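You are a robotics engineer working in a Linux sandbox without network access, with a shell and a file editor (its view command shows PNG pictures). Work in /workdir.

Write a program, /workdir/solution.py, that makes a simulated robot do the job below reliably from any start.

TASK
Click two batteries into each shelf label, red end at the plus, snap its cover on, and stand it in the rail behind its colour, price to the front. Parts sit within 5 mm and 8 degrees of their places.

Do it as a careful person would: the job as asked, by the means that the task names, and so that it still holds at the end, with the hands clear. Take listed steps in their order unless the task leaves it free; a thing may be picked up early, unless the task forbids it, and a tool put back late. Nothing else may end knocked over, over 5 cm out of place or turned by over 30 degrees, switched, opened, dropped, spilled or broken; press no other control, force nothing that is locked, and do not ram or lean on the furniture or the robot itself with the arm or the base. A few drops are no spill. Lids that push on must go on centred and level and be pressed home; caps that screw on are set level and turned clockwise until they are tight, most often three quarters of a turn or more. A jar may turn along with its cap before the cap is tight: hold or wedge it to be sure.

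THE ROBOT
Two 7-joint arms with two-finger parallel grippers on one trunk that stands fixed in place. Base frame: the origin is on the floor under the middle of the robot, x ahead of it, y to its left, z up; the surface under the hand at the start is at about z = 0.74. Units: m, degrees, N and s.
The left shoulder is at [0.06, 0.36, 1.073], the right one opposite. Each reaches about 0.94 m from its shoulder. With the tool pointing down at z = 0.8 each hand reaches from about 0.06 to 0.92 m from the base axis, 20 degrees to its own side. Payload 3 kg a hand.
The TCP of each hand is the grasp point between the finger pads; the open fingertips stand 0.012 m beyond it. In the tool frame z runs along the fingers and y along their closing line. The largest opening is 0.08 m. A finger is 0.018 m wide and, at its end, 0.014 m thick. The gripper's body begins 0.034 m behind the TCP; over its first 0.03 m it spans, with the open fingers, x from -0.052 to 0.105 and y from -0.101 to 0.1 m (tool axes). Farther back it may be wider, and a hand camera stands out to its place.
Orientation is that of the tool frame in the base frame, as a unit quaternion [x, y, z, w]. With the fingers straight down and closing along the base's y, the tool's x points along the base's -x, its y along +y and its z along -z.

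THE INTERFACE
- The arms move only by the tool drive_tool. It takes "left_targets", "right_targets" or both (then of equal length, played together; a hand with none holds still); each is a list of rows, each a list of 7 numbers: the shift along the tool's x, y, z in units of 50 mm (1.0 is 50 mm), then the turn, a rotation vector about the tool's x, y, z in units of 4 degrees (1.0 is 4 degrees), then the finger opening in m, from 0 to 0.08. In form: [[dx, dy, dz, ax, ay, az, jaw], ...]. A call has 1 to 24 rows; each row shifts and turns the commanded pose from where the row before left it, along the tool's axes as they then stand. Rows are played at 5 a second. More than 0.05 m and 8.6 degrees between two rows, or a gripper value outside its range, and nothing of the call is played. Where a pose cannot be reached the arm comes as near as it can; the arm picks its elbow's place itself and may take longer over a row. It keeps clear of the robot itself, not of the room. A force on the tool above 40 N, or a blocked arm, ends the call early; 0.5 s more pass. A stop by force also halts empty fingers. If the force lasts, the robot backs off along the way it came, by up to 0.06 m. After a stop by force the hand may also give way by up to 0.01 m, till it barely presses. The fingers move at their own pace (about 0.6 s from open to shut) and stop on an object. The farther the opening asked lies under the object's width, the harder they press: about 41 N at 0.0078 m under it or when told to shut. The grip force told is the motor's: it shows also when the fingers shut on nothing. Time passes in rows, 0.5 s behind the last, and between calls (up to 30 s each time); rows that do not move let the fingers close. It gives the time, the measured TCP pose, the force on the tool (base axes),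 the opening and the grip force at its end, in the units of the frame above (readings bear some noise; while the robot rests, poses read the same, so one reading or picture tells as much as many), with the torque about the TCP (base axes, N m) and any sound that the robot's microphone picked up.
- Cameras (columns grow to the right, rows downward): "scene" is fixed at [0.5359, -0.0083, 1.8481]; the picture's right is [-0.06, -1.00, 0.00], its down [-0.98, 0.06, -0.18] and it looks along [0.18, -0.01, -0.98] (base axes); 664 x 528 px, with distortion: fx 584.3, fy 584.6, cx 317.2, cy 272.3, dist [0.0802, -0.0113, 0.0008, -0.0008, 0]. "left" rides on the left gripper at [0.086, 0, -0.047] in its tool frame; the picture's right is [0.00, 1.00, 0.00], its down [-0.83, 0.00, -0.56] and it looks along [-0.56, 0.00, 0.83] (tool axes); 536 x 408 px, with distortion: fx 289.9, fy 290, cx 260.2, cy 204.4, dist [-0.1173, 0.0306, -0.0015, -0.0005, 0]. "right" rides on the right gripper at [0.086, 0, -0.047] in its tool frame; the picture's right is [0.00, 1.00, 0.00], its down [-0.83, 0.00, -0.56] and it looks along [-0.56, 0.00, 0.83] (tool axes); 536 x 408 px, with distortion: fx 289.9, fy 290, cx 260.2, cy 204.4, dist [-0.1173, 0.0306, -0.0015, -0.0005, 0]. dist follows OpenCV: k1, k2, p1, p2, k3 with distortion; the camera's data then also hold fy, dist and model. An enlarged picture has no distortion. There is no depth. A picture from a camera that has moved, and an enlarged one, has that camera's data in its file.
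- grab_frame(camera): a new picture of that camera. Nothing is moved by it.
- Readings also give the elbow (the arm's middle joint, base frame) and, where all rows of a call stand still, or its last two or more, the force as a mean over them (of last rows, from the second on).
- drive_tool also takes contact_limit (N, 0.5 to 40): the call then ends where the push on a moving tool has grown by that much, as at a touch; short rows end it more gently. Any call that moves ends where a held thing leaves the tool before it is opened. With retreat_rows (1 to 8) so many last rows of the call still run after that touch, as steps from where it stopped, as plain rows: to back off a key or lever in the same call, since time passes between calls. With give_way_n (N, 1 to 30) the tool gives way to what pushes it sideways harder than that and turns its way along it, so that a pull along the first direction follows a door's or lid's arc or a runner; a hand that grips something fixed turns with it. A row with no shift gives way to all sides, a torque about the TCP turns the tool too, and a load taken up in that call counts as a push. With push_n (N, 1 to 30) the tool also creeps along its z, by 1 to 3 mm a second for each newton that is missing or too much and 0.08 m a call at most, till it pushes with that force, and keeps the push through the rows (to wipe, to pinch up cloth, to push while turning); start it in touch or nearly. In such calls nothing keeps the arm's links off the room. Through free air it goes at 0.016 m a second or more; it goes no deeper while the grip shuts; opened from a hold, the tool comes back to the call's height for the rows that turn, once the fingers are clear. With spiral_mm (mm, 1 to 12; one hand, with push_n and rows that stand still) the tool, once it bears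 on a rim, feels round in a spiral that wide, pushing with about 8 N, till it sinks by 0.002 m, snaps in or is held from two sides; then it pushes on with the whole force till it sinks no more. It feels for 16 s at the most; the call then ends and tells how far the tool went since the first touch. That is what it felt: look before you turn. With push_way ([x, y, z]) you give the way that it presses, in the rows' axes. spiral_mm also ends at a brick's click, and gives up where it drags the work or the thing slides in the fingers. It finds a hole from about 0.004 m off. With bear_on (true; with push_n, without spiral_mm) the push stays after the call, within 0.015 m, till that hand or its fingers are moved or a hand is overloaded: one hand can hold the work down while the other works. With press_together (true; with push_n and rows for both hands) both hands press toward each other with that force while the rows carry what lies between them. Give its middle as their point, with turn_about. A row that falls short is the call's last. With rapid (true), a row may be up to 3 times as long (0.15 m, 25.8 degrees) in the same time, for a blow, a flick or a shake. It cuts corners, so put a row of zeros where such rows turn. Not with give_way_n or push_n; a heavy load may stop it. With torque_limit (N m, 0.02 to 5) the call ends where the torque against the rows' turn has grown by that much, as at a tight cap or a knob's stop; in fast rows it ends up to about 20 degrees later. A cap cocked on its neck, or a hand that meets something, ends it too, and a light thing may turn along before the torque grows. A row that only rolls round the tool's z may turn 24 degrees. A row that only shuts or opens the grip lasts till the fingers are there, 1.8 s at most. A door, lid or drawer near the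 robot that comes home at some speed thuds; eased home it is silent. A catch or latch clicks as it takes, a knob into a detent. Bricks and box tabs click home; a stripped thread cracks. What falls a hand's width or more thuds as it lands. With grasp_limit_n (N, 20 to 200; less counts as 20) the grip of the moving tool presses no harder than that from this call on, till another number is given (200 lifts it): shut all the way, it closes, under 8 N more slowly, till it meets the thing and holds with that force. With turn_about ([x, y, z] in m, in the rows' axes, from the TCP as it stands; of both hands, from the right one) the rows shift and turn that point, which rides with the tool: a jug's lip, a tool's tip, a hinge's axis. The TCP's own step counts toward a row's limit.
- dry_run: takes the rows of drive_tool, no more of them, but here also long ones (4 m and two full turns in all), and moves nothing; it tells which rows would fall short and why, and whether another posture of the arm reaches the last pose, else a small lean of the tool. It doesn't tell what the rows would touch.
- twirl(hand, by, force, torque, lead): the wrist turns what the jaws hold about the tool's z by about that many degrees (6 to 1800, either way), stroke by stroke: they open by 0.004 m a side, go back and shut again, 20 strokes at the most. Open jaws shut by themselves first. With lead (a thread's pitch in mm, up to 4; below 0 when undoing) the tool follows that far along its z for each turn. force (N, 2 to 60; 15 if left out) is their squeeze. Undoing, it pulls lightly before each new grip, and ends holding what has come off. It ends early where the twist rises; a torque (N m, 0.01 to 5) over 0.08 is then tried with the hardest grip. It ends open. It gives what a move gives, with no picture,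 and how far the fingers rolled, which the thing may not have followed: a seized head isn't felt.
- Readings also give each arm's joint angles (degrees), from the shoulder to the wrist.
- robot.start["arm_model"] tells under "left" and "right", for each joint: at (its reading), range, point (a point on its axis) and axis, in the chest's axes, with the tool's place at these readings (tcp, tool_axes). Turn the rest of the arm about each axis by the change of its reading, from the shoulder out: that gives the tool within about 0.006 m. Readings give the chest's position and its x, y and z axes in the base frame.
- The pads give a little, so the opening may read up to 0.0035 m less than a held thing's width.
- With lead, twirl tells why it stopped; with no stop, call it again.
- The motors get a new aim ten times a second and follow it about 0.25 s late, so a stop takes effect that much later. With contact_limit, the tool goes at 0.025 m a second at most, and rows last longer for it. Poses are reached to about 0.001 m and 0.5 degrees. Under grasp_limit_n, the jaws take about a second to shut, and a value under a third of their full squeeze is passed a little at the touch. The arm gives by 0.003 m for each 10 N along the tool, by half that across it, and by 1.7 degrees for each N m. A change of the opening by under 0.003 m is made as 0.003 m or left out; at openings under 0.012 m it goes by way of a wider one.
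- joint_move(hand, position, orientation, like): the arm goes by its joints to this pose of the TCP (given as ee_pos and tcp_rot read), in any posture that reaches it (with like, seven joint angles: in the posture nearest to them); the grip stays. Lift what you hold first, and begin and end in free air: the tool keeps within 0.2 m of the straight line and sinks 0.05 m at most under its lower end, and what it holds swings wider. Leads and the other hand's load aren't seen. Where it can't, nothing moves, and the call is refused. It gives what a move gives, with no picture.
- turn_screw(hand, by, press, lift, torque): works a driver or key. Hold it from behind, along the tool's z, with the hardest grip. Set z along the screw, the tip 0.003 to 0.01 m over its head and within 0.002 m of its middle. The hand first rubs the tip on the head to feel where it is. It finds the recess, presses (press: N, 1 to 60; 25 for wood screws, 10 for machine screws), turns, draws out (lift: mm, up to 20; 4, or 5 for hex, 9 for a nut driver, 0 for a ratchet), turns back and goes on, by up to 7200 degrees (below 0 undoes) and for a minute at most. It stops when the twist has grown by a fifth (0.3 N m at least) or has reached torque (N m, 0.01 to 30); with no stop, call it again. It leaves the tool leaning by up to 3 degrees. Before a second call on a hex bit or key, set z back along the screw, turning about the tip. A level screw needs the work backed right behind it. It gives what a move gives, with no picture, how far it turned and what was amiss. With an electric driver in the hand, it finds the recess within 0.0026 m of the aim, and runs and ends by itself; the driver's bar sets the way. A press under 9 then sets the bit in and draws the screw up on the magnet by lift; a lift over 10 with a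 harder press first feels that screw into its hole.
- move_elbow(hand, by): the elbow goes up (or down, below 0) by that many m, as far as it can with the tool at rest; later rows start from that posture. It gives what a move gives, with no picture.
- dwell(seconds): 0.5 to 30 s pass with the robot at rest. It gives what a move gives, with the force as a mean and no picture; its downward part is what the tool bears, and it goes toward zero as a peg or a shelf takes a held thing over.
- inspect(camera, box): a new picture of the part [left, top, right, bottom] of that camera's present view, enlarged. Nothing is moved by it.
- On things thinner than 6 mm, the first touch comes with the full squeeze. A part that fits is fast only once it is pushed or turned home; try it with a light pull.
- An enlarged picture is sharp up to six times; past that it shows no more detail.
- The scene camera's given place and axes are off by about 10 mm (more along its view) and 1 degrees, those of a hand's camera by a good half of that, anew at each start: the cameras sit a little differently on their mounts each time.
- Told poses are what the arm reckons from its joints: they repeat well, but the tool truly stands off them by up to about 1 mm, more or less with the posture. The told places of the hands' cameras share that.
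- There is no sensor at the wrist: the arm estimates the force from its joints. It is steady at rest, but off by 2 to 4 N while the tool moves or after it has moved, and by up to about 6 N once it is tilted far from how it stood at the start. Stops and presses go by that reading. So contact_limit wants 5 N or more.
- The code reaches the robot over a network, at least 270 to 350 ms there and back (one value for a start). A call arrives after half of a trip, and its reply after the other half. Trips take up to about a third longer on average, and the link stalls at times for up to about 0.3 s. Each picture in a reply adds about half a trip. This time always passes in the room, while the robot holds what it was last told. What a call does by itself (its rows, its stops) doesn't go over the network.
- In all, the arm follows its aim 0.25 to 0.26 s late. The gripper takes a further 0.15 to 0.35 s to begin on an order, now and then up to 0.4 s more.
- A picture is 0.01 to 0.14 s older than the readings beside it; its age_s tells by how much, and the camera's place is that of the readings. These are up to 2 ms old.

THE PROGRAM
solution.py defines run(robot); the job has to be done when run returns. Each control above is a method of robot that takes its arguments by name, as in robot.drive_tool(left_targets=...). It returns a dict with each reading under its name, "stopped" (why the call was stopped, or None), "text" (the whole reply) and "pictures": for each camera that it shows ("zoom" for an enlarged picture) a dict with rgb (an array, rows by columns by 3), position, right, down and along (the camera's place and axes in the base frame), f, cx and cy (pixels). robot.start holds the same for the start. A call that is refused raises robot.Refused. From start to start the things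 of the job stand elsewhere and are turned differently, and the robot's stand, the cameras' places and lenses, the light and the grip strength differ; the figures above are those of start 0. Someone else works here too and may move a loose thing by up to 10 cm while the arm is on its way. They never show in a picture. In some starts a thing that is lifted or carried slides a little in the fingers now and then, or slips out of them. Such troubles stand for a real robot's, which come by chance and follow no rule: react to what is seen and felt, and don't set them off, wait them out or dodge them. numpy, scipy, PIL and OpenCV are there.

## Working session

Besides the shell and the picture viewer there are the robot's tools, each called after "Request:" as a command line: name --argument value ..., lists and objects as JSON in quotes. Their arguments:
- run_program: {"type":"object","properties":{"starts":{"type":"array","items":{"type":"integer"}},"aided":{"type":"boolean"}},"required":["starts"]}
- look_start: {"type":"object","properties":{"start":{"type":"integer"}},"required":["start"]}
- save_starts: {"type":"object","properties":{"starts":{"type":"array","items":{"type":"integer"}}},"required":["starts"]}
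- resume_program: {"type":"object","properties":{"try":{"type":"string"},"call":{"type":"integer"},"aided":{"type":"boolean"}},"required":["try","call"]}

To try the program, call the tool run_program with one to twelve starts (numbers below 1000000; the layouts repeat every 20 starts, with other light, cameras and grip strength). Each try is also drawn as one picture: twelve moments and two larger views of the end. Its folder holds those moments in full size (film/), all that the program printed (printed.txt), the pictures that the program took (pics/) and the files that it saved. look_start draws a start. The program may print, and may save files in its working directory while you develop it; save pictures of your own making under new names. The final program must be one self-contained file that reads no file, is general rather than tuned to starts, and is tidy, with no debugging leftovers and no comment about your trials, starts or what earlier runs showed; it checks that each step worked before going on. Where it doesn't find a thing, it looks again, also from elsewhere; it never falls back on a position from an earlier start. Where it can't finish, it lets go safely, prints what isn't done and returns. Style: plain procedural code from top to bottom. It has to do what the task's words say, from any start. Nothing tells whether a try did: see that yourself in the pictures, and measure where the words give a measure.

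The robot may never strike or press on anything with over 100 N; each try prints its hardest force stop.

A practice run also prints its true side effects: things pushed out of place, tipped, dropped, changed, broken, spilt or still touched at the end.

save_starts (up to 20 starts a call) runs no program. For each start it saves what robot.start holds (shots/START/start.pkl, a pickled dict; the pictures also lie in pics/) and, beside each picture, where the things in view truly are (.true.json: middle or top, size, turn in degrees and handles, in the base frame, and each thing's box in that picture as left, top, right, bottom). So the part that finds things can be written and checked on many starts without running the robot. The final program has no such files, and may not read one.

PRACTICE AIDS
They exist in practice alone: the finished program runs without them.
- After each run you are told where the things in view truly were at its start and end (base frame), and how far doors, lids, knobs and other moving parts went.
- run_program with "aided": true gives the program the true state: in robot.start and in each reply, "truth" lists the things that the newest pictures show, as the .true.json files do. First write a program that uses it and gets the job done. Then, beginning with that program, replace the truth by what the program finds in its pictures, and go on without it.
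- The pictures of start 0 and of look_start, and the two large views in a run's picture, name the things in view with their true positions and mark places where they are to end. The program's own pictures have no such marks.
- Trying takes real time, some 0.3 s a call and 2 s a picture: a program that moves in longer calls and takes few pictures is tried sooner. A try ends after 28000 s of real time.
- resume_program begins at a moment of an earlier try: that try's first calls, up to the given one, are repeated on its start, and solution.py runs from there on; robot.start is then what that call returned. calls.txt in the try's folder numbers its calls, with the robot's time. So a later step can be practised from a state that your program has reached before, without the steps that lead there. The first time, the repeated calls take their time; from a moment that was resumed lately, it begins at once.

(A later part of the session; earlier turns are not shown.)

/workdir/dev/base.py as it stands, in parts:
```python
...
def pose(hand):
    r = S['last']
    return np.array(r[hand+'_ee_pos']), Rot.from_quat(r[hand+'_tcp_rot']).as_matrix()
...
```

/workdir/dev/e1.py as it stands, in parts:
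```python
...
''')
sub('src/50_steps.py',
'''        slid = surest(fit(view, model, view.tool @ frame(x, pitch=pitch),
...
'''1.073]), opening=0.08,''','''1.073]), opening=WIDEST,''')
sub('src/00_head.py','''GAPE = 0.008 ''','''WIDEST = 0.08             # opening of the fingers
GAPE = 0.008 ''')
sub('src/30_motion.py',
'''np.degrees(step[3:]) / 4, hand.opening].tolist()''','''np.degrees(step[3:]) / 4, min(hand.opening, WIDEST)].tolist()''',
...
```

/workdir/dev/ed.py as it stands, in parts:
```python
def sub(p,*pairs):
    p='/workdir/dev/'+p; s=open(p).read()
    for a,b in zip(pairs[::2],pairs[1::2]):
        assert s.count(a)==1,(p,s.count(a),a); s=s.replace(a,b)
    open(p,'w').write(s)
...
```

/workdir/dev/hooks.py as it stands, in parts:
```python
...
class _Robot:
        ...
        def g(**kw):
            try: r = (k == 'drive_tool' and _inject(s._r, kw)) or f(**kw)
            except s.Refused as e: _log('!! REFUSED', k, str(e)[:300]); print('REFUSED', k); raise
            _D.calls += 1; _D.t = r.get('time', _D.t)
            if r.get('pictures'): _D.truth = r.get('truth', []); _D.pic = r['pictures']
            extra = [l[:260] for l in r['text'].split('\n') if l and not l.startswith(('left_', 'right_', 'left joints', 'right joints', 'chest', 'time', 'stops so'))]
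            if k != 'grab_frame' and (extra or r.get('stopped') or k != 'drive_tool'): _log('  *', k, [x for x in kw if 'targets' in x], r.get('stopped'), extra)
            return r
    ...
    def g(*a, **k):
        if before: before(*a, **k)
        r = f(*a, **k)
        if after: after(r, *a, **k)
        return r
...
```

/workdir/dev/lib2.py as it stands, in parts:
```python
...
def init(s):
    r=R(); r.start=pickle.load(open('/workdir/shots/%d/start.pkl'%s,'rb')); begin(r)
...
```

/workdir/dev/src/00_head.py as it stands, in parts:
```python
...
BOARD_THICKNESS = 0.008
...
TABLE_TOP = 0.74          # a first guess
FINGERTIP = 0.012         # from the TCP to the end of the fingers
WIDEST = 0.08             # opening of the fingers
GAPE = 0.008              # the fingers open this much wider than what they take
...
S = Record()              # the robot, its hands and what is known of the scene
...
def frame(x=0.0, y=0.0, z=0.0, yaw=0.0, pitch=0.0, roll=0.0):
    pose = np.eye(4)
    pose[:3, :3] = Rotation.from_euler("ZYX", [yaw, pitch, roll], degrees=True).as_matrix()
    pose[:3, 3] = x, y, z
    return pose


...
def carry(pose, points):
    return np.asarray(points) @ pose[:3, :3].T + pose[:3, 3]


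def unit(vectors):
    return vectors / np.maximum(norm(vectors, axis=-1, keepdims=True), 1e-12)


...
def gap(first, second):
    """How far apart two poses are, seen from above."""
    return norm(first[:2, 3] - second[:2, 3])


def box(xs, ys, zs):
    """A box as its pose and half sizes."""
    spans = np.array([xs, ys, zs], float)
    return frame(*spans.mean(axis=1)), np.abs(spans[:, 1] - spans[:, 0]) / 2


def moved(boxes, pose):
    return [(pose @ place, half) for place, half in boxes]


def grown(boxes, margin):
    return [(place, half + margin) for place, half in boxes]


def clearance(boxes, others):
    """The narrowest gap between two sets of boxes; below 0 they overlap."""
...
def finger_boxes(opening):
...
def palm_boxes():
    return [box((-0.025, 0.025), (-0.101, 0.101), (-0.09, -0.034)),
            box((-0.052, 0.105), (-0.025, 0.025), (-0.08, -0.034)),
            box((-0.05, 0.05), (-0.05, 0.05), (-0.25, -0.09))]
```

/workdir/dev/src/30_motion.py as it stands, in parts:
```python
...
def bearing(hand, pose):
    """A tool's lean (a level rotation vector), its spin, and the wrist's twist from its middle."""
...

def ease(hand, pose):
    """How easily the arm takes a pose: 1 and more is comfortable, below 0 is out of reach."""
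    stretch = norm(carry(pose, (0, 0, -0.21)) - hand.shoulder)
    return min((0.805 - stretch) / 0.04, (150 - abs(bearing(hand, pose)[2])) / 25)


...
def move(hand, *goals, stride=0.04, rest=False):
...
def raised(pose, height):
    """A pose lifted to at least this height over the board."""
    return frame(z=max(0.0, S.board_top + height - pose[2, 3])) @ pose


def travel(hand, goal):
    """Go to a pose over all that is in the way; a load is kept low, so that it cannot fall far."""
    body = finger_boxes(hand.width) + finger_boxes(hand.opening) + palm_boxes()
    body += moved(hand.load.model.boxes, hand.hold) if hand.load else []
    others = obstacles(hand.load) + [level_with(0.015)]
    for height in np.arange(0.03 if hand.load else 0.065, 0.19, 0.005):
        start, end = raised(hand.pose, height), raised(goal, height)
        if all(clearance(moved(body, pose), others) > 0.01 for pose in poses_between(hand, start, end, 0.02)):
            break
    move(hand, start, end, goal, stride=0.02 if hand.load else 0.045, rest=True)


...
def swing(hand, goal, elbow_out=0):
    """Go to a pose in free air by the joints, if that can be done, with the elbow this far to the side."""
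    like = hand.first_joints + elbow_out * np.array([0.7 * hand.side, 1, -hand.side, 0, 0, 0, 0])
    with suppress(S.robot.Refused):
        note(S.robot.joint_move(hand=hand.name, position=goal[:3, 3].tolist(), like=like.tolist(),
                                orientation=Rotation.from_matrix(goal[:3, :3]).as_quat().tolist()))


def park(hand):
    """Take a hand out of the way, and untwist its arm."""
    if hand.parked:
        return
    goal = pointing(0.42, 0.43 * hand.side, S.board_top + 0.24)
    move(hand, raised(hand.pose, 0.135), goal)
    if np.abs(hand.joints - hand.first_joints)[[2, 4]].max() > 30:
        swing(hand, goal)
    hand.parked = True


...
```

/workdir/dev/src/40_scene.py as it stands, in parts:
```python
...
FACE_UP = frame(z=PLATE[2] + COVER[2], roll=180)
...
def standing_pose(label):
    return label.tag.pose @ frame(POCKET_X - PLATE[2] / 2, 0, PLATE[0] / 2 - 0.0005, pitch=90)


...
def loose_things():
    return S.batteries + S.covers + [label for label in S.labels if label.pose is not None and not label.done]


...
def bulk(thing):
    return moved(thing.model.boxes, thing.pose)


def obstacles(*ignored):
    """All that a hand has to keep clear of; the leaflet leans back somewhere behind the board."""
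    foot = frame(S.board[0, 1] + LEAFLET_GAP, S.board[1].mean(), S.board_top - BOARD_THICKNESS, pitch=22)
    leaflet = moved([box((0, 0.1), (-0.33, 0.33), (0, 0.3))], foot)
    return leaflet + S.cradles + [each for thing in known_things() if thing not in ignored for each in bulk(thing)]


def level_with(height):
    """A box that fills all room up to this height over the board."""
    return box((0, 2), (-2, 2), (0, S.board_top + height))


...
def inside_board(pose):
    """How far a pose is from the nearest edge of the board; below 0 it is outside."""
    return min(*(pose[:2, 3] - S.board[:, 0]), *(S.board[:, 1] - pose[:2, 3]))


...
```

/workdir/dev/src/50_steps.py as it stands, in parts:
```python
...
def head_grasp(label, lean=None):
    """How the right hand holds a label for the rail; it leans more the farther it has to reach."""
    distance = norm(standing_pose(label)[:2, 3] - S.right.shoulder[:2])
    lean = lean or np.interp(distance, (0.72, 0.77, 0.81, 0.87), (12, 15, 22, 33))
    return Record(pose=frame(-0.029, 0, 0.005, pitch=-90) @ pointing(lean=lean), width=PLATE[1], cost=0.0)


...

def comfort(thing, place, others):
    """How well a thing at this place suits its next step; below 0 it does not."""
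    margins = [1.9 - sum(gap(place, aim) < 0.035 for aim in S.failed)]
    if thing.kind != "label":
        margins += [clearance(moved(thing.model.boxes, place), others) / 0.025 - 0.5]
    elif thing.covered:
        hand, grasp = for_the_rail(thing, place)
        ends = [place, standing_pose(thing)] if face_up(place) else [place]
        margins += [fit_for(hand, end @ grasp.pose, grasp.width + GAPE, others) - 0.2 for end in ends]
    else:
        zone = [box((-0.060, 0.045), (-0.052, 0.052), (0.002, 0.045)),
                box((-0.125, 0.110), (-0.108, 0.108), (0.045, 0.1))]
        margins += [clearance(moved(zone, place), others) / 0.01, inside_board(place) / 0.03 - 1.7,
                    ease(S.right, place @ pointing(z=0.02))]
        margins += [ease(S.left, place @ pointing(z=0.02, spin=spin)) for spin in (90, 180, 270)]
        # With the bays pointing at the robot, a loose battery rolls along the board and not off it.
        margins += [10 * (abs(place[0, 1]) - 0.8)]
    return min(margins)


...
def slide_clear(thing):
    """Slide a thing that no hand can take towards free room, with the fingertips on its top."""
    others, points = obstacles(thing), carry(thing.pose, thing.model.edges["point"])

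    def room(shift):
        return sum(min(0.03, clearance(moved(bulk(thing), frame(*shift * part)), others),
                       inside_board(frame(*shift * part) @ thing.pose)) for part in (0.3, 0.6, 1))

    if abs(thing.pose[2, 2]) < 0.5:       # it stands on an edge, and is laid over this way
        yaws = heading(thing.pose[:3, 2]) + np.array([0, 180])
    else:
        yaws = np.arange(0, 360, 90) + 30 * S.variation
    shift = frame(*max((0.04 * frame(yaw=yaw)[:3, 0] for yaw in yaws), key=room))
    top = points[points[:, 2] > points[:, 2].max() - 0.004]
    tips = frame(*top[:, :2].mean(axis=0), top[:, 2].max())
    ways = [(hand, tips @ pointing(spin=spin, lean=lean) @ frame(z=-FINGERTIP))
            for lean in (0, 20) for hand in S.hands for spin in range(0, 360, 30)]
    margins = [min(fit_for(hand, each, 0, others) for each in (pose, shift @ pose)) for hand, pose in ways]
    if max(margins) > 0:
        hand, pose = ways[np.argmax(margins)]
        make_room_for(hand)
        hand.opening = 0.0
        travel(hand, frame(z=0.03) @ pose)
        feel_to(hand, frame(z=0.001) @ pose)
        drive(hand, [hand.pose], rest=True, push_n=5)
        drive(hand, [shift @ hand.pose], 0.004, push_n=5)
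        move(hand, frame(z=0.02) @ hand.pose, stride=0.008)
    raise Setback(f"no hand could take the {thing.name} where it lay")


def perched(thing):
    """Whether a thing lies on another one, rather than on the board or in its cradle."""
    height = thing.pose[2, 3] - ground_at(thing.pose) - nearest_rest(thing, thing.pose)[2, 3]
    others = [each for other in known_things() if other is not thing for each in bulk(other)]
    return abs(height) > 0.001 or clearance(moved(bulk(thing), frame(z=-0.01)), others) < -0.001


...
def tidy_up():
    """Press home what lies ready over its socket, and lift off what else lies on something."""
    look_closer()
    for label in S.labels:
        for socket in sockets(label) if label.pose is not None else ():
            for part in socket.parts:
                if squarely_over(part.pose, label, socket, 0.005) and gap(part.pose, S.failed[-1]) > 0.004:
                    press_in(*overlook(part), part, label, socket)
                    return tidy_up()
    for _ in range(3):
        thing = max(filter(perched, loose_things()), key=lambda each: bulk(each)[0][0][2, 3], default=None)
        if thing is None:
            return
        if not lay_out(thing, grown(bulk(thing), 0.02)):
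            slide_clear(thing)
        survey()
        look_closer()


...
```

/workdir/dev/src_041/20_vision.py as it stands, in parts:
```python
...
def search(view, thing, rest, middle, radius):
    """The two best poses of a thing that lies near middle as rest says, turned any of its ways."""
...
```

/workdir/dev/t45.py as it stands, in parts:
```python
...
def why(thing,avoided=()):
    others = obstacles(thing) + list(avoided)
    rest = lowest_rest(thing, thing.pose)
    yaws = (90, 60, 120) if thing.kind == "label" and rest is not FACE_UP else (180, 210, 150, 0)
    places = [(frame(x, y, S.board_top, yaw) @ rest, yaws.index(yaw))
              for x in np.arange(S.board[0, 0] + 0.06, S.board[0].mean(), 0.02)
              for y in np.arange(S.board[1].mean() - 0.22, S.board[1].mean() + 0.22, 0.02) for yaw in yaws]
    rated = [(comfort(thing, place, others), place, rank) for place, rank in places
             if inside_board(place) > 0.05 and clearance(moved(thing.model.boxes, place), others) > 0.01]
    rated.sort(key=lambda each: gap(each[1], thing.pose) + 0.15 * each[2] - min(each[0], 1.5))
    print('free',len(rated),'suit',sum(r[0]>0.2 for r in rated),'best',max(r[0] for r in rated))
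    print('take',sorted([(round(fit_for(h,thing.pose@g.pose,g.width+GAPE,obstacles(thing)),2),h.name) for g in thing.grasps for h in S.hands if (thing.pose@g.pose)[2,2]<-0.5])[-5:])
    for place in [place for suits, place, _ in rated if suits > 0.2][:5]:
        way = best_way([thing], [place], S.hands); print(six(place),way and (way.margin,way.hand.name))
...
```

```bash
cd /workdir/dev; cat > t46.py <<'E'
import sys; sys.argv=['',54]
exec(open('t45.py').read())
others=obstacles(l)
for x,y in ((0.63,0.05),(0.66,0.05),(0.71,0.05),(0.63,-0.37),(0.7,-0.03)):
  for yaw in (180,210,150):
    place=frame(x,y,S.board_top,yaw)@FACE_UP; e=place@g.pose
    body = moved(finger_boxes(g.width+GAPE) + palm_boxes(), e)
    ground = [box(*S.board, (0, S.board_top - 0.001)), level_with(-BOARD_THICKNESS - 0.001)]
    print(x,y,yaw,'ease %.2f'%ease(S.right,e),'others %.4f'%clearance(body,others),'ground %.4f'%clearance(body,ground), 'avoid %.4f'%clearance(body,grown(bulk(l),0.02)),six(e))
print(S.board)
E
python3 t46.py; cd ..; sed -n '/^\[574 /,/^\[590 /p' runs/043_start80/log.txt | cut -c1-330
```

```text
[ 749.12 -132.59  769.8   175.39   -0.   -180.  ] True
free 191 suit 0 best -2.720914733842841
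take [(1.0, 'right'), (1.0, 'right'), (1.0, 'right'), (1.0, 'right'), (1.0, 'right')]
3.5785859308270216 1.0
0.63 0.05 180 ease -1.56 others 0.0139 ground 0.0032 avoid 0.0282 [659.   50.  764.8 180.  -45.  180. ]
0.63 0.05 210 ease -2.21 others 0.0023 ground 0.0032 avoid 0.0603 [ 655.11   64.5   764.8  -150.    -45.   -180.  ]
0.63 0.05 150 ease -0.07 others 0.0045 ground 0.0032 avoid 0.0039 [655.11  35.5  764.8  150.   -45.   180.  ]
0.66 0.05 180 ease -2.21 others 0.0051 ground 0.0032 avoid 0.0282 [689.   50.  764.8 180.  -45.  180. ]
0.66 0.05 210 ease -2.82 others -0.0150 ground 0.0032 avoid 0.0627 [ 685.11   64.5   764.8  -150.    -45.   -180.  ]
0.66 0.05 150 ease -0.74 others 0.0082 ground 0.0032 avoid 0.0039 [685.11  35.5  764.8  150.   -45.   180.  ]
0.71 0.05 180 ease -3.31 others -0.0086 ground 0.0032 avoid 0.0319 [739.   50.  764.8 180.  -45.  180. ]
0.71 0.05 210 ease -3.86 others 0.0001 ground 0.0032 avoid 0.0667 [ 735.11   64.5   764.8  -150.    -45.   -180.  ]
0.71 0.05 150 ease -1.88 others -0.0031 ground 0.0032 avoid -0.0086 [735.11  35.5  764.8  150.   -45.   180.  ]
0.63 -0.37 180 ease 1.01 others 0.0080 ground 0.0032 avoid 0.0876 [ 659.  -370.   764.8  180.   -45.   180. ]
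0.63 -0.37 210 ease 1.49 others -0.0018 ground 0.0032 avoid 0.0232 [ 655.11 -355.5   764.8  -150.    -45.   -180.  ]
0.63 -0.37 150 ease 1.43 others -0.0011 ground 0.0032 avoid 0.1210 [ 655.11 -384.5   764.8   150.    -45.    180.  ]
0.7 -0.03 180 ease -2.27 others -0.0067 ground 0.0032 avoid -0.0180 [729.  -30.  764.8 180.  -45.  180. ]
0.7 -0.03 210 ease -2.66 others -0.0067 ground 0.0032 avoid -0.0096 [ 725.11  -15.5   764.8  -150.    -45.   -180.  ]
0.7 -0.03 150 ease -1.00 others -0.0072 ground 0.0032 avoid -0.0258 [725.11 -44.5  764.8  150.   -45.   180.  ]
[[ 0.57  0.9 ]
 [-0.57  0.28]]
[574 1215s]   * drive_tool ['right_targets'] None ['right hand out of reach, approached as far as the arm can: row 1 (row 1: joint 2, 4 at its end (1 is at the shoulder); short by 0.004 m and 0.0 degrees)']
[574 1215s] !! SETBACK the right arm did not get where it should [0.95, 0.95]
[574 1215s] == recover 
[575 1216s]   * drive_tool ['right_targets'] None ['right hand out of reach, approached as far as the arm can: row 1 (row 1: joint 4 at its end (1 is at the shoulder); short by 0.008 m and 0.0 degrees)']
[576 1217s]   * drive_tool ['right_targets'] None ['right hand out of reach, approached as far as the arm can: row 1 (row 1: joint 4 at its end (1 is at the shoulder); short by 0.021 m and 0.0 degrees)']
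[576 1217s] !! SETBACK the right arm did not get where it should [0.95, 0.95]
[576 1217s] == recover 
[577 1218s]   * drive_tool ['right_targets'] None ['right hand out of reach, approached as far as the arm can: row 1 (row 1: joint 4 at its end (1 is at the shoulder); short by 0.008 m and 0.0 degrees)']
[578 1220s]   * drive_tool ['right_targets'] None ['right hand out of reach, approached as far as the arm can: row 1 (row 1: joint 4 at its end (1 is at the shoulder); short by 0.02 m and 0.0 degrees)']
[578 1220s] !! SETBACK the right arm did not get where it should [0.95, 0.95]
[578 1220s] == recover 
[579 1220s]   * drive_tool ['right_targets'] None ['right hand out of reach, approached as far as the arm can: row 1 (row 1: joint 4 at its end (1 is at the shoulder); short by 0.007 m and 0.0 degrees)']
[580 1222s]   * drive_tool ['right_targets'] None ['right hand out of reach, approached as far as the arm can: row 2 (row 2: joint 4 at its end (1 is at the shoulder); short by 0.009 m and 0.0 degrees)']
[580 1222s] !! SETBACK the right arm did not get where it should [0.95, 0.95]
[580 1222s] == recover 
[581 1223s]   * drive_tool ['right_targets'] None ['right hand out of reach, approached as far as the arm can: row 1 (row 1: joint 4 at its end (1 is at the shoulder); short by 0.007 m and 0.0 degrees)']
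[582 1224s]   * drive_tool ['right_targets'] None ['right hand out of reach, approached as far as the arm can: row 2 (row 2: joint 4 at its end (1 is at the shoulder); short by 0.037 m and 1.0 degrees)']
[582 1224s] !! SETBACK the right arm did not get where it should [0.95, 0.95]
[582 1224s] == recover 
[583 1225s]   * drive_tool ['right_targets'] None ['right hand out of reach, approached as far as the arm can: row 1 (row 1: joint 4 at its end (1 is at the shoulder); short by 0.007 m and 0.0 degrees)']
[584 1226s]   * drive_tool ['right_targets'] None ['right hand out of reach, approached as far as the arm can: row 1 (row 1: joint 4 at its end (1 is at the shoulder); short by 0.037 m and 1.0 degrees)']
[584 1226s] !! SETBACK the right arm did not get where it should [0.95, 0.95]
[584 1226s] == recover 
[585 1227s]   * drive_tool ['right_targets'] None ['right hand out of reach, approached as far as the arm can: row 1 (row 1: joint 4 at its end (1 is at the shoulder); short by 0.007 m and 0.0 degrees)']
[586 1228s]   * drive_tool ['right_targets'] None ['right hand out of reach, approached as far as the arm can: row 1 (row 1: joint 4 at its end (1 is at the shoulder); short by 0.037 m and 1.0 degrees)']
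[586 1228s] !! SETBACK the right arm did not get where it should [0.95, 0.95]
[586 1228s] == recover 
[587 1229s]   * drive_tool ['right_targets'] None ['right hand out of reach, approached as far as the arm can: row 1 (row 1: joint 4 at its end (1 is at the shoulder); short by 0.007 m and 0.0 degrees)']
[588 1230s]   * drive_tool ['right_targets'] None ['right hand out of reach, approached as far as the arm can: row 1 (row 1: joint 4 at its end (1 is at the shoulder); short by 0.037 m and 1.0 degrees)']
[588 1230s] !! SETBACK the right arm did not get where it should [0.95, 0.95]
[588 1230s] == recover 
[589 1231s]   * drive_tool ['right_targets'] None ['right hand out of reach, approached as far as the arm can: row 1 (row 1: joint 4 at its end (1 is at the shoulder); short by 0.006 m and 0.0 degrees)']
[590 1232s]   * drive_tool ['right_targets'] None ['right hand out of reach, approached as far as the arm can: row 1 (row 1: joint 4 at its end (1 is at the shoulder); short by 0.039 m and 1.0 degrees)']
```

```bash
cd /workdir/dev; python3 - <<'E'
from ed import *
sub('src/50_steps.py','''    others = obstacles(thing) + list(avoided)
    rest =''','''    others = obstacles(thing)
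    rest =''','''    rated = [(comfort(thing, place, others), place, rank) for place, rank in places
             if inside_board(place) > 0.05 and clearance(moved(thing.model.boxes, place), others) > 0.01]
''','''    rated = [(comfort(thing, place, others), place, rank) for place, rank in places if inside_board(place) > 0.05
             and clearance(moved(thing.model.boxes, place), others + list(avoided)) > 0.01]
''')
sub('t45.py','others = obstacles(thing) + list(avoided)','others = obstacles(thing)','place), others) > 0.01]','place), others+list(avoided)) > 0.01]')
E
python3 t45.py 54; cd ..; for s in 85 74; do grep "sight yellow label\|SETBACK\|== lay_out\|== slide" runs/043_start$s/log.txt | grep -B3 "no hand could" | sed 's/  */ /g' | cut -c1-140; done; grep -B8 "stopped on its way" runs/043_start77/log.txt | cut -c1-260
```

```text
[ 749.12 -132.59  769.8   175.39   -0.   -180.  ] True
free 191 suit 59 best 0.8
take [(1.0, 'right'), (1.0, 'right'), (1.0, 'right'), (1.0, 'right'), (1.0, 'right')]
[ 625.  -370.   769.8  180.     0.   180. ] (1.0, 'right')
[ 625.  -350.   769.8  180.     0.   180. ] (1.0, 'right')
[ 645.  -370.   769.8 -150.     0.  -180. ] (1.0, 'right')
[ 625.  -330.   769.8  150.     0.   180. ] (np.float64(0.9382624217746864), 'right')
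[ 625.  -350.   769.8  150.     0.   180. ] (1.0, 'right')
3.5785859308270216 1.0
[484 1114s] sight yellow label [ 644.1 -153. 769.7 178.4 0. 180. ] err [ 0.1 0. -0.8] trueyaw 88.0 tilt 180 [0.96, 0.96]
[499 1139s] == lay_out yellow label
[499 1139s] == slide_clear yellow label
[508 1158s] !! SETBACK no hand could take the yellow label where it lay [0.98, 0.98]
[525 1216s] sight yellow label [ 655. -125.3 769.7 179.5 0. 180. ] err [ 0. -0.3 -0.8] trueyaw 89.0 tilt 180 [0.3, 0.83, 0.83, 0.63, 0.62]
[538 1238s] == lay_out yellow label
[538 1238s] == slide_clear yellow label
[547 1257s] !! SETBACK no hand could take the yellow label where it lay [0.97, 0.95]
[564 1296s] sight yellow label [655.6 -85.9 769.7 179.2 0. 180. ] err [-0.4 0.1 -0.8] trueyaw 89.0 tilt 180 [0.99, 0.99]
[577 1316s] == lay_out yellow label
[577 1316s] == slide_clear yellow label
[585 1331s] !! SETBACK no hand could take the yellow label where it lay [0.89, 0.88]
[206 448s] sight yellow label [531.1 95.6 748.2 100.1 -0. 0. ] err [0.1 0.6 0.7] trueyaw -170.0 tilt 0 [0.95, 0.95]
[222 474s] == lay_out cover
[222 474s] == slide_clear cover
[231 491s] !! SETBACK no hand could take the cover where it lay [1.0, 1.0]
--
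[333 701s] sight yellow label [588.8 -48.8 770.2 179. 0. 180. ] err [ 0.8 0.2 -0.3] trueyaw 89.0 tilt 180 [1.0, 1.0]
[348 723s] == lay_out yellow label
[348 723s] == slide_clear yellow label
[356 740s] !! SETBACK no hand could take the yellow label where it lay [0.97, 0.97]
[371 781s] sight yellow label [ 607.5 -80. 770.2 -178.7 0. 180. ] err [ 1.5 -0. -0.3] trueyaw 91.0 tilt 180 [0.92, 0.92]
[387 805s] == lay_out yellow label
[387 805s] == slide_clear yellow label
[395 821s] !! SETBACK no hand could take the yellow label where it lay [1.0, 1.0]
--
[601 1265s] sight yellow label [ 527.1 36.8 774.3 157.2 1.3 -172.9] err [-0.1 -0.2 -0.1] trueyaw 67.0 tilt 173 [0.33, 1.0, 0.4, 0.61, 0.31]
[615 1288s] == lay_out yellow label
[615 1288s] == slide_clear yellow label
[623 1302s] !! SETBACK no hand could take the yellow label where it lay [1.0, 0.97]
[403 791s]   * inspect [] None ['2.24 times; it has an f, cx and cy of its own']
[403 791s] look 106 right q [-29.  40.  18. 102. -17.  41.  -3.]
[403 791s]   sight cover [ 672.9 -509.9  748.7    0.1   -0.     0. ] err [-0.1  0.1  0.7] trueyaw -90.0 tilt 0 [1.0, 1.0]
[407 797s]   feel short 0.4 off [ 0.   0.1 -0.4 -0.3 -0.2 -0.2] F 2.4
[408 799s]   closed to 0.0586
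[408 799s]   closed right cover 0.0586
[409 800s]   way right margin 0.88 grasp [ -0.    0.   15.2 180.    0.  180. ] seat [ 515.1 -216.8  758.2   90.     0.     0. ]
[410 804s]   * drive_tool ['right_targets'] stopped in row 13 (right hand): the held thing left the tool; the commanded pose is now the measured one ['stopped in row 13 (right hand): the held thing left the tool; the commanded pose is now the measured one']
[410 804s] !! SETBACK the right arm was stopped on its way [1.0, 1.0]
```

```bash
cd /workdir/dev; python3 - <<'E'
from ed import *
sub('src/30_motion.py','''    """Take a hand out of the way, and untwist its arm."""
''','''    """Take a hand out of the way, and untwist its arm; a stretched arm draws in as it rises."""
''','''    move(hand, raised(hand.pose, 0.135), goal)
''','''    inward = unit(hand.shoulder - hand.pose[:3, 3]) * np.interp(ease(hand, hand.pose), (0, 1), (0.05, 0))
    move(hand, raised(frame(*inward) @ hand.pose, 0.135), goal)
''')
sub('src/50_steps.py','''def comfort(thing, place, others):
''','''def failures_near(place):
    return sum(gap(place, aim) < 0.035 for aim in S.failed)


def comfort(thing, place, others):
''','''[1.9 - sum(gap(place, aim) < 0.035 for aim in S.failed)]''','''[1.9 - failures_near(place)]''',
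'''    others, points = obstacles(thing), carry(thing.pose, thing.model.edges["point"])
''','''    others, points, S.aim = obstacles(thing), carry(thing.pose, thing.model.edges["point"]), thing.pose
''','''        thing = max(filter(perched, loose_things()), key=lambda each: bulk(each)[0][0][2, 3], default=None)
''','''        things = [each for each in loose_things() if perched(each) and failures_near(each.pose) < 4]
        thing = max(things, key=lambda each: bulk(each)[0][0][2, 3], default=None)
''')
E
cd ..; sh dev/build.sh "state={'yellow':([0,1],True)}"; sed -n 570,578p runs/043_start80/calls.txt | cut -c1-150
```

```text
1672 solution.py
570 1204.8 s drive_tool
571 1205.9 s drive_tool
572 1207.7 s drive_tool
573 1208.7 s drive_tool
574 1211.3 s drive_tool
575 1212.3 s drive_tool
576 1214.1 s drive_tool
577 1215.2 s drive_tool
578 1216.2 s drive_tool
```

Request:
resume_program --try "043_start80" --call 577 --aided true

```text
start 80: the program ran to its end; ended at 1287 s after 55 calls; force stops 0; side effects: none; picture: runs/044_start80/film.png
truly, at the start (base frame, m): shelf label middle [0.699, -0.201, 0.755], turned 154.0 degrees; shelf label middle [0.7, 0.026, 0.755], turned 81.0 degrees; shelf label middle [0.686, -0.1, 0.755], turned 90.0 degrees; battery middle [0.813, 0.26, 0.761], turned -90.0 degrees; battery middle [0.813, 0.16, 0.761], turned 90.0 degrees; battery cover middle [0.826, -0.377, 0.755], turned 46.0 degrees; battery middle [0.733, 0.26, 0.761], turned 90.0 degrees; battery middle [0.733, 0.16, 0.761], turned -90.0 degrees; battery cover middle [0.733, -0.46, 0.755], turned -90.0 degrees; battery middle [0.653, 0.26, 0.761], turned -90.0 degrees; battery middle [0.653, 0.16, 0.761], turned 90.0 degrees;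 battery cover middle [0.643, -0.36, 0.755], turned -90.0 degrees; green kit board middle [0.733, -0.1, 0.749], turned -90.0 degrees; label rail middle [0.828, -0.1, 0.761], turned -90.0 degrees
truly, at the end (base frame, m): shelf label middle [0.633, -0.221, 0.755], turned 151.0 degrees; shelf label middle [0.918, -0.112, 0.76], turned 98.0 degrees; shelf label middle [0.667, -0.101, 0.755], turned 86.0 degrees; battery middle [0.813, 0.26, 0.761], turned -90.0 degrees; battery middle [0.813, 0.16, 0.761], turned 90.0 degrees; battery cover middle [0.826, -0.377, 0.755], turned 46.0 degrees; battery middle [0.733, 0.26, 0.761], turned 90.0 degrees; battery middle [0.687, -0.046, 0.753], turned -156.0 degrees; battery cover middle [0.733, -0.46, 0.755], turned -90.0 degrees; battery cover middle [0.924, -0.111, 0.752], turned -82.0 degrees
Looking again: the right arm did not get where it should.
Looking again: the right arm did not get where it should.
Looking again: the right arm did not get where it should.
Looking again: the right arm did not get where it should.
Looking again: the right arm did not get where it should.
Looking again: the right arm did not get where it should.
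Looking again: the right arm did not get where it should.
Looking again: the right arm did not get where it should.
Looking again: the right arm did not get where it should.
Looking again: the right arm did not get where it should.
Looking again: the right arm did not get where it should.
Looking again: the right arm did not get where it should.
Looking again: the right arm did not get where it should.
Looking again: the right arm did not get where it should.
Looking again: the right arm did not get where it should.
Looking again: the right arm did not get where it should.
Looking again: the right arm did not get where it should.
Looking again: the right arm did not get where it should.
Looking again: the right arm did not get where it should.
Looking again: the right arm did not get where it should.
Looking again: the right arm did not get where it should.
Looking again: the right arm did not get where it should.
Looking again: the right arm did not get where it should.
Traceback (most recent call last):
  File "solution.py", line 1650, in run
    try: _run(_Robot(robot))
         ~~~~^^^^^^^^^^^^^^^
  File "solution.py", line 1538, in run
    survey()
    ~~~~~~^^
  File "solution.py", line 1606, in g
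    if before: before(*a, **k)
               ~~~~~~^^^^^^^^^
  File "solution.py", line 1641, in _stop
    if len(_D.last) >= 5 and len(set(_D.last[-5:])) == 1: raise RuntimeError('looping')
                                                          ^^^^^^^^^^^^^^^^^^^^^^^^^^^^^
RuntimeError: looping

calls 55 looks 0 time 1286.9 cpu 1
```

```bash
cd /workdir; head -14 runs/044_start80/log.txt | cut -c1-330; cat > solution.py <<'E'
import numpy as np
def run(robot):
    s=robot.start; print(s['right_ee_pos'],s['right_tcp_rot'],s['right_joint angles'],s['right_elbow'])
    import pickle
    m=s.get('arm_model'); print(m and [(j['range']) for j in m['right']['joints']] if m and 'joints' in m['right'] else m and m['right'])
E
```

```text
[2 0s] == survey 
[6 1220s]   * drive_tool ['right_targets'] None ['right hand out of reach, approached as far as the arm can: row 1 (row 1: joint 4 at its end (1 is at the shoulder); short by 0.031 m and 0.0 degrees)']
[6 1220s] !! SETBACK the right arm did not get where it should []
[6 1220s] == recover 
[8 1223s]   * drive_tool ['right_targets'] None ['right hand out of reach, approached as far as the arm can: row 1 (row 1: joint 4 at its end (1 is at the shoulder); short by 0.008 m and 0.0 degrees)']
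[10 1225s]   * drive_tool ['right_targets'] None ['right hand out of reach, approached as far as the arm can: row 1 (row 1: joint 4 at its end (1 is at the shoulder); short by 0.028 m and 0.0 degrees)']
[10 1225s] !! SETBACK the right arm did not get where it should []
[10 1225s] == recover 
[11 1226s]   * drive_tool ['right_targets'] None ['right hand out of reach, approached as far as the arm can: row 1 (row 1: joint 4 at its end (1 is at the shoulder); short by 0.008 m and 0.0 degrees)']
[12 1227s]   * drive_tool ['right_targets'] None ['right hand out of reach, approached as far as the arm can: row 1 (row 1: joint 4 at its end (1 is at the shoulder); short by 0.026 m and 0.0 degrees)']
[12 1227s] !! SETBACK the right arm did not get where it should []
[12 1227s] == recover 
[13 1228s]   * drive_tool ['right_targets'] None ['right hand out of reach, approached as far as the arm can: row 1 (row 1: joint 4 at its end (1 is at the shoulder); short by 0.007 m and 0.0 degrees)']
[14 1229s]   * drive_tool ['right_targets'] None ['right hand out of reach, approached as far as the arm can: row 1 (row 1: joint 4 at its end (1 is at the shoulder); short by 0.036 m and 0.0 degrees)']
```

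Request:
resume_program --try "043_start80" --call 577 --aided true

```text
start 80: the program ran to its end; ended at 1215 s after 0 calls; force stops 0; side effects: el yellow is still touched; picture: runs/045_start80/film.png
truly, at the start (base frame, m): shelf label middle [0.699, -0.201, 0.755], turned 154.0 degrees; shelf label middle [0.7, 0.026, 0.755], turned 81.0 degrees; shelf label middle [0.686, -0.1, 0.755], turned 90.0 degrees; battery middle [0.813, 0.26, 0.761], turned -90.0 degrees; battery middle [0.813, 0.16, 0.761], turned 90.0 degrees; battery cover middle [0.826, -0.377, 0.755], turned 46.0 degrees; battery middle [0.733, 0.26, 0.761], turned 90.0 degrees; battery middle [0.733, 0.16, 0.761], turned -90.0 degrees; battery cover middle [0.733, -0.46, 0.755], turned -90.0 degrees; battery middle [0.653, 0.26, 0.761], turned -90.0 degrees; battery middle [0.653, 0.16, 0.761], turned 90.0 degrees; battery cover middle [0.643, -0.36, 0.755], turned -90.0 degrees; green kit board middle [0.733, -0.1, 0.749], turned -90.0 degrees; label rail middle [0.828, -0.1, 0.761], turned -90.0 degrees
truly, at the end (base frame, m): shelf label middle [0.633, -0.221, 0.755], turned 151.0 degrees; shelf label middle [0.916, -0.112, 0.762], turned 98.0 degrees; shelf label middle [0.667, -0.101, 0.755], turned 86.0 degrees; battery middle [0.813, 0.26, 0.761], turned -90.0 degrees; battery middle [0.813, 0.16, 0.761], turned 90.0 degrees; battery cover middle [0.826, -0.377, 0.755], turned 46.0 degrees; battery middle [0.733, 0.26, 0.761], turned 90.0 degrees; battery middle [0.687, -0.046, 0.753], turned -156.0 degrees; battery cover middle [0.733, -0.46, 0.755], turned -90.0 degrees; battery cover middle [0.923, -0.111, 0.753], turned -82.0 degrees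; label rail middle [0.828, -0.1, 0.761], turned -90.0 degrees; green kit board middle [0.733, -0.1, 0.749], turned -90.0 degrees; shelf label leaflet middle [1.063, -0.145, 0.873], turned -102.0 degrees
[0.8713, -0.1153, 0.783] [0.001, 0.985, 0.002, 0.17] [18.5, 96.4, -9.3, 6.7, 2.8, 58.3, 20.0] [0.3531, -0.276, 0.957]
{'at': [24.22, 0.87, 4.03, 117.52, -0.13, 61.6, 28.21], 'range': [[-164.0, 164.0], [-99.0, 99.0], [-164.0, 164.0], [6.0, 174.0], [-164.0, 164.0], [-33.0, 179.0], [-209.0, 119.0]], 'point': [[0.06, -0.36, 0.0], [0.06, -0.36, 0.0], [0.0644, -0.358, 0.316], [0.1371, -0.319, 0.3147], [0.4691, -0.1404, 0.2047], [0.4691, -0.1404, 0.2047], [0.5466, -0.0987, 0.0977]], 'axis': [[0.0, 0.0, 1.0], [-0.4103, 0.912, 0.0], [0.0139, 0.0062, 0.9999], [-0.4734, 0.8809, 0.0011], [0.7747, 0.4169, -0.4755], [-0.4743, 0.8804, -0.0009], [0.0005, -0.0007, -1.0]], 'slides': [False, False, False, False, False, False, False], 'tcp': [0.5467, -0.0988, -0.0023], 'tool_axes': [[-1.0, -0.0018, -0.0005], [-0.0018, 1.0, -0.0007], [0.0005, -0.0007, -1.0]]}
```

```bash
cd /workdir; grep -c "out of reach" runs/03[0-9]*/log.txt runs/04[0-3]*/log.txt | grep -v ":0"; grep -h "out of reach" runs/039*/log.txt runs/04[0-2]*/log.txt | cut -c1-250 | head; cd dev; cat > t47.py <<'E'
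exec(open('lib2.py').read())
import os
rows=[]
for d in sorted(glob.glob('/workdir/runs/04[0-3]*')):
    q={}
    for l in open(d+'/log.txt'):
        m=re.search(r'\] look (\d+) (\w+) q \[(.*)\]',l)
        if m:
            j=np.array([float(x) for x in m.group(3).split()])
            if j[3]<62: 
                v=pickle.load(open(d+'/v%03d.pkl'%int(m.group(1)),'rb')); T=v['tool']; sh=np.array([0.06,0.36*(1 if m.group(2)=='left' else -1),1.073])
                loc=carry(inv(T),sh); dd=np.hypot(loc[2]+0.21,norm(loc[:2])-0.088)
                rows.append((j[3],dd,norm(carry(T,(0,0,-0.21))-sh),np.degrees(np.arccos(-T[2,2])),j[4],os.path.basename(d),int(m.group(1))))
for r in sorted(rows)[:25]: print('j4 %.0f exact %.4f old %.4f lean %.0f j5 %.0f %s %d'%r)
E
python3 t47.py
```

```text
runs/043_start80/log.txt:32
j4 38 exact 0.7149 old 0.8028 lean 0 j5 -25 041_start52 59
j4 48 exact 0.7054 old 0.7877 lean 20 j5 -17 042_start99 54
j4 50 exact 0.7030 old 0.7908 lean 0 j5 28 043_start75 123
j4 51 exact 0.7012 old 0.7890 lean 0 j5 31 041_start55 63
j4 52 exact 0.7008 old 0.7886 lean 0 j5 -15 041_start52 63
j4 53 exact 0.7024 old 0.7717 lean 45 j5 -18 043_start80 142
j4 54 exact 0.6974 old 0.7727 lean 32 j5 -1 040_start42 84
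j4 54 exact 0.6986 old 0.7865 lean 0 j5 -15 043_start75 103
j4 54 exact 0.6989 old 0.7868 lean 0 j5 -23 041_start55 59
j4 55 exact 0.6976 old 0.7855 lean 0 j5 -13 040_start40 59
j4 55 exact 0.6979 old 0.7859 lean 3 j5 -5 042_start99 13
j4 57 exact 0.6928 old 0.7805 lean 0 j5 -28 043_start74 41
j4 57 exact 0.6963 old 0.7730 lean 45 j5 -4 043_start74 175
j4 58 exact 0.6921 old 0.7799 lean 0 j5 5 042_start83 89
j4 58 exact 0.6935 old 0.7813 lean 0 j5 -1 042_start99 20
j4 58 exact 0.6946 old 0.7714 lean 45 j5 -4 043_start74 159
j4 59 exact 0.6893 old 0.7772 lean 0 j5 -28 042_start89 59
j4 59 exact 0.6897 old 0.7776 lean 0 j5 -19 042_start99 95
j4 59 exact 0.6903 old 0.7781 lean 0 j5 -6 042_start96 56
j4 59 exact 0.6912 old 0.7790 lean 0 j5 -4 040_start42 78
j4 59 exact 0.6917 old 0.7796 lean 4 j5 -10 042_start99 81
j4 59 exact 0.6920 old 0.7797 lean 0 j5 7 042_start98 56
j4 60 exact 0.6887 old 0.7766 lean 0 j5 0 040_start40 63
j4 60 exact 0.6903 old 0.7781 lean 6 j5 -3 040_start51 13
j4 61 exact 0.6866 old 0.7745 lean 0 j5 -12 040_start42 74
```

```bash
cd /workdir/dev; cp src_041/30_motion.py src/30_motion.py; python3 - <<'E'
from ed import *
sub('src/30_motion.py','''def ease(hand, pose):
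    """How easily the arm takes a pose: 1 and more is comfortable, below 0 is out of reach."""
    stretch = norm(carry(pose, (0, 0, -0.21)) - hand.shoulder)
    return min((0.805 - stretch) / 0.04, (150 - abs(bearing(hand, pose)[2])) / 25)
''','''def spare_reach(hand, pose):
    """How much farther the wrist could go; it lies behind the TCP, off the tool's axis towards the shoulder."""
    shoulder = carry(inv(pose), hand.shoulder)
    return ARM_LENGTH - np.hypot(shoulder[2] + 0.21, norm(shoulder[:2]) - 0.088)


def ease(hand, pose):
    """How easily the arm takes a pose: 1 and more is comfortable, below 0 is out of reach."""
    return min(spare_reach(hand, pose) / 0.04, (150 - abs(bearing(hand, pose)[2])) / 25)
''','''    """Go to a pose over all that is in the way; a load is kept low, so that it cannot fall far."""
''','''    """Go to a pose in free air, over all that is in the way; a load is kept low, so that it cannot fall far."""
    goal = frame(*unit((hand.shoulder - goal[:3, 3])[:2]) * max(0, 0.005 - spare_reach(hand, goal))) @ goal
''','''    move(hand, raised(hand.pose, 0.135), goal)
''','''    if hand.joints[3] < 25:       # an elbow that has bent the wrong way cannot draw the hand in
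        swing(hand, goal)
    move(hand, raised(hand.pose, 0.135), goal)
''')
sub('src/00_head.py','''FINGERTIP = ''','''ARM_LENGTH = 0.715        # from the shoulder to the wrist, with the elbow almost straight
FINGERTIP = ''')
E
cat > t48.py <<'E'
exec(open('lib2.py').read())
init(0); S.board_top=0.748
for bx in (0.533,0.633,0.683,0.733):
  for by in (-0.25,-0.15,-0.05):
    o=[]
    for dy in (0.095,0,-0.095):
        l=S.labels[0]; l.tag.pose=frame(bx+0.095-0.026,by+dy,0.7605)
        p=standing_pose(l)@head_grasp(l).pose
        o.append([1000*spare_reach(S.right,q) for q in (p,frame(z=0.028)@p,standing_pose(l)@head_grasp(l,45).pose)])
    print(bx,by,np.round(o).tolist())
E
python3 t48.py; cd ..;  sh dev/build.sh "state={'yellow':([0,1],True)}"; sed -i 's/^_wrap(.survey., None, _stop)/_wrap("survey", None, _stop)/' dev/hooks.py
```

```text
0.533 -0.25 [[234.0, 236.0, 288.0], [261.0, 263.0, 313.0], [272.0, 274.0, 323.0]]
0.533 -0.15 [[191.0, 193.0, 246.0], [232.0, 235.0, 287.0], [260.0, 262.0, 312.0]]
0.533 -0.05 [[136.0, 138.0, 189.0], [189.0, 191.0, 243.0], [230.0, 233.0, 285.0]]
0.633 -0.25 [[140.0, 142.0, 199.0], [163.0, 165.0, 221.0], [172.0, 175.0, 230.0]]
0.633 -0.15 [[105.0, 107.0, 162.0], [139.0, 141.0, 197.0], [162.0, 164.0, 220.0]]
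0.633 -0.05 [[65.0, 67.0, 112.0], [103.0, 105.0, 160.0], [137.0, 139.0, 196.0]]
0.683 -0.25 [[97.0, 99.0, 153.0], [114.0, 117.0, 174.0], [123.0, 125.0, 182.0]]
0.683 -0.15 [[69.0, 71.0, 118.0], [95.0, 98.0, 152.0], [114.0, 116.0, 173.0]]
0.683 -0.05 [[40.0, 43.0, 71.0], [68.0, 70.0, 116.0], [94.0, 96.0, 150.0]]
0.733 -0.25 [[63.0, 66.0, 107.0], [75.0, 77.0, 126.0], [81.0, 83.0, 134.0]]
0.733 -0.15 [[43.0, 46.0, 74.0], [63.0, 65.0, 105.0], [74.0, 76.0, 126.0]]
0.733 -0.05 [[13.0, 17.0, 30.0], [42.0, 45.0, 72.0], [62.0, 64.0, 104.0]]
1680 solution.py
```

Request:
resume_program --try "043_start80" --call 577 --aided true

```text
start 80: the program ran to its end; ended at 3876 s after 847 calls; force stops 0; side effects: el cell0 on the floor; picture: runs/046_start80/film.png
truly, at the start (base frame, m): shelf label middle [0.699, -0.201, 0.755], turned 154.0 degrees; shelf label middle [0.7, 0.026, 0.755], turned 81.0 degrees; shelf label middle [0.686, -0.1, 0.755], turned 90.0 degrees; battery middle [0.813, 0.26, 0.761], turned -90.0 degrees; battery middle [0.813, 0.16, 0.761], turned 90.0 degrees; battery cover middle [0.826, -0.377, 0.755], turned 46.0 degrees; battery middle [0.733, 0.26, 0.761], turned 90.0 degrees; battery middle [0.733, 0.16, 0.761], turned -90.0 degrees; battery cover middle [0.733, -0.46, 0.755], turned -90.0 degrees; battery middle [0.653, 0.26, 0.761], turned -90.0 degrees; battery middle [0.653, 0.16, 0.761], turned 90.0 degrees; battery cover middle [0.643, -0.36, 0.755], turned -90.0 degrees; green kit board middle [0.733, -0.1, 0.749], turned -90.0 degrees; label rail middle [0.828, -0.1, 0.761], turned -90.0 degrees
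truly, at the end (base frame, m): shelf label middle [0.665, -0.042, 0.755], turned 180.0 degrees; shelf label middle [0.921, -0.113, 0.76], turned 98.0 degrees; shelf label middle [0.833, -0.196, 0.798], turned 90.0 degrees; battery middle [0.537, 0.08, 0.005], turned 53.0 degrees; battery middle [0.665, -0.06, 0.762], turned 180.0 degrees; battery cover middle [0.826, -0.377, 0.755], turned 46.0 degrees; battery cover middle [0.841, -0.196, 0.806], turned 90.0 degrees; battery cover middle [0.927, -0.112, 0.751], turned -82.0 degrees
Looking again: not every part is plainly in sight.
Looking again: no hand could take the yellow label where it lay.
Looking again: no hand could take the yellow label where it lay.
Looking again: no hand could take the yellow label where it lay.
Looking again: no hand could take the yellow label where it lay.
Looking again: the cover has slipped out of the right hand.
Looking again: the battery has slipped out of the left hand.
Looking again: a part is not in sight.
Looking again: a part is not in sight.
Looking again: a part is not in sight.
Looking again: a part is not in sight.
Looking again: a part is not in sight.
Looking again: the battery cannot be set down.
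Looking again: a part is not in sight.
Looking again: the battery is not where it was.
Looking again: a part is not in sight.
Looking again: a part is not in sight.
Looking again: a part is not in sight.
Looking again: a part is not in sight.
Looking again: a part is not in sight.
Looking again: a part is not in sight.
Looking again: a part is not in sight.
Looking again: a part is not in sight.
Looking again: a part is not in sight.
Not done: the pink label has 1 batteries and no cover, and does not stand in the rail.
Not done: the yellow label has 2 batteries and its cover, and does not stand in the rail.
calls 847 looks 284 time 3875.5 cpu 1615
```

```bash
cd /workdir; grep -n "SETBACK" runs/046_start80/log.txt | cut -c1-100 | head -16; n=$(grep -n "battery has slipped" runs/046_start80/log.txt | head -1 | cut -d: -f1); sed -n "$((n-16)),$((n+32))p" runs/046_start80/log.txt | grep -v inspect | sed 's/  */ /g' | cut -c1-230
```

```text
47:[41 1350s] !! SETBACK not every part is plainly in sight [0.46, 0.48, 0.85, 0.83, 0.46, 0.46]
97:[71 1451s] !! SETBACK no hand could take the yellow label where it lay [0.94, 0.89]
147:[101 1539s] !! SETBACK no hand could take the yellow label where it lay [0.98, 1.0]
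197:[131 1626s] !! SETBACK no hand could take the yellow label where it lay [0.95, 0.95]
247:[161 1714s] !! SETBACK no hand could take the yellow label where it lay [0.92, 0.89]
397:[287 1984s] !! SETBACK the cover has slipped out of the right hand [1.0, 1.0]
573:[449 2361s] !! SETBACK the battery has slipped out of the left hand [0.97, 0.97]
630:[492 2477s] !! SETBACK a part is not in sight [0.98, 0.98]
649:[505 2533s] !! SETBACK the yellow label is not where it was [0.41, 0.25, 0.64, 0.22, 0.45, 0.31]
658:[511 2547s] !! SETBACK the battery is not where it was [0.6, 0.51, 0.85, 0.85, 0.51, 0.51]
661:[511 2547s] !! SETBACK a part is not in sight [0.6, 0.51, 0.85, 0.85, 0.51, 0.51]
690:[530 2623s] !! SETBACK the battery is not where it was [0.53, 0.52, 0.88, 0.88, 0.5, 0.52]
693:[532 2627s] !! SETBACK the battery is not where it was [0.53, 0.53, 0.88, 0.86, 0.53, 0.53]
696:[532 2627s] !! SETBACK a part is not in sight [0.53, 0.53, 0.88, 0.86, 0.53, 0.53]
724:[551 2708s] !! SETBACK the battery is not where it was [0.54, 0.51, 0.89, 0.89, 0.46, 0.46]
727:[551 2708s] !! SETBACK a part is not in sight [0.54, 0.51, 0.89, 0.89, 0.46, 0.46]
[430 2322s] way right margin 1.00 grasp [ 3. 0. 14.3 180. 0. 180. ] seat [665. -60. 747.9 90. 0. 0. ]
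[432 2325s] look 135 right q [-10. 63. 51. 87. -56. 57. -33.]
[432 2325s] load pink label change [ 0.7 0.2 -0.9 -0.1 0.2 0.2] [665.3 -25.7 778.7 90.3 0.2 -0. ] err [ 0.3 -0.7 1.2] trueyaw -180.0 tilt 0 [1.0] w 0.0583
[436 2331s] feel short 0.7 off [-0.4 -0.3 -0.7 0.2 0.3 -0.1] F 0.3
[438 2334s] == bring_part pink label
[440 2343s] * joint_move [] None []
[440 2343s] swung right [-29. -26. 19. 158. 11. 48. -19.]
[442 2347s] look 136 left q [ 0. 58. 14. 66. -14. 58. -74.]
[442 2347s] sight battery [813. 260.4 761.1 -90.1 0. -0. ] err [-0. 0.4 0.1] trueyaw -90.0 tilt 11 [0.97, 0.97]
[446 2353s] feel short 0.4 off [ 0.6 0.6 -0.4 0. -0.4 0.1] F 1.1
[447 2354s] closed to 0.0093
[447 2354s] closed left battery 0.0093
[448 2356s] way left margin 0.62 grasp [ -0. 0. 10.7 180. 0. 180. ] seat [665. -78.5 767. 180. 0. 0. ]
[449 2361s] * drive_tool ['left_targets'] stopped in row 22 (left hand): the held thing left the tool; the commanded pose is now the measured one ['stopped in row 22 (left hand): the held thing left the tool; the commanded pose is
[449 2361s] !! SETBACK the battery has slipped out of the left hand [0.97, 0.97]
[449 2361s] == recover 
[450 2362s] * drive_tool ['left_targets'] None ['heard: thud']
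[451 2368s] == survey 
[453 2371s] look 137 left q [-17. 21. 26. 112. -11. 50. 30.]
[455 2374s] look 138 left q [ 4. 33. 28. 94. -18. 57. 53.]
[458 2380s] look 139 right q [-11. 26. 32. 106. -17. 52. 13.]
[460 2383s] look 140 right q [-31. 20. 27. 113. -12. 49. -12.]
[460 2383s] scene board [[565.0, 900.0], [-530.0, 325.0]] 
 pink label [664.5 -60.3 747.9 89.9] 
 yellow label [ 918.4 -116.3 755.4 -172. ] 
 teal label [ 824. -196.3 797.9 0.4] 
 pink tag [800.6 -6.4 760.4 0.4] 
 yellow tag [ 801.3 -101.4 760.4 0.4] 
 teal tag [ 802. -196.4 760.4 0.4] 
 battery [810.5 158.7 761.1 89.5] 
 cover [ 826.7 -378.1 747.9 -43.5]
[460 2383s] == look_closer 
[462 2416s] look 141 right q [ 2. 56. 20. 69. -20. 58. 29.]
[462 2416s] sight yellow label [ 920.8 -113.5 767.4 -170.7 -8.6 178.7] err [ 0.7 -0.5 -0.1] trueyaw 99.0 tilt 171 [0.38, 0.98, 0.35, 0.63, 0.33]
[464 2420s] look 142 right q [ 3. 40. 26. 100. -23. 46. 33.]
[464 2420s] sight pink label [665.7 -59.2 747.9 89.8 0. -0. ] err [-0.3 -0.2 0.4] trueyaw 180.0 tilt 0 [1.0, 1.0]
[466 2423s] look 143 right q [-12. 54. 16. 70. -15. 58. 27.]
[466 2423s] sight cover [ 826.3 -376.8 747.9 -44.2 -0. 0. ] err [ 0.3 0.2 -0.1] trueyaw 46.0 tilt 0 [0.98, 0.99]
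[469 2430s] look 144 left q [ 2. 56. 21. 69. -20. 59. -11.]
[469 2430s] sight battery [812.8 159.6 761.1 89.8 -0. -0. ] err [-0.2 -0.4 0.1] trueyaw 90.0 tilt 11 [0.92, 0.86]
[469 2430s] == lay_out yellow label
[469 2430s] == bring_part pink label
```

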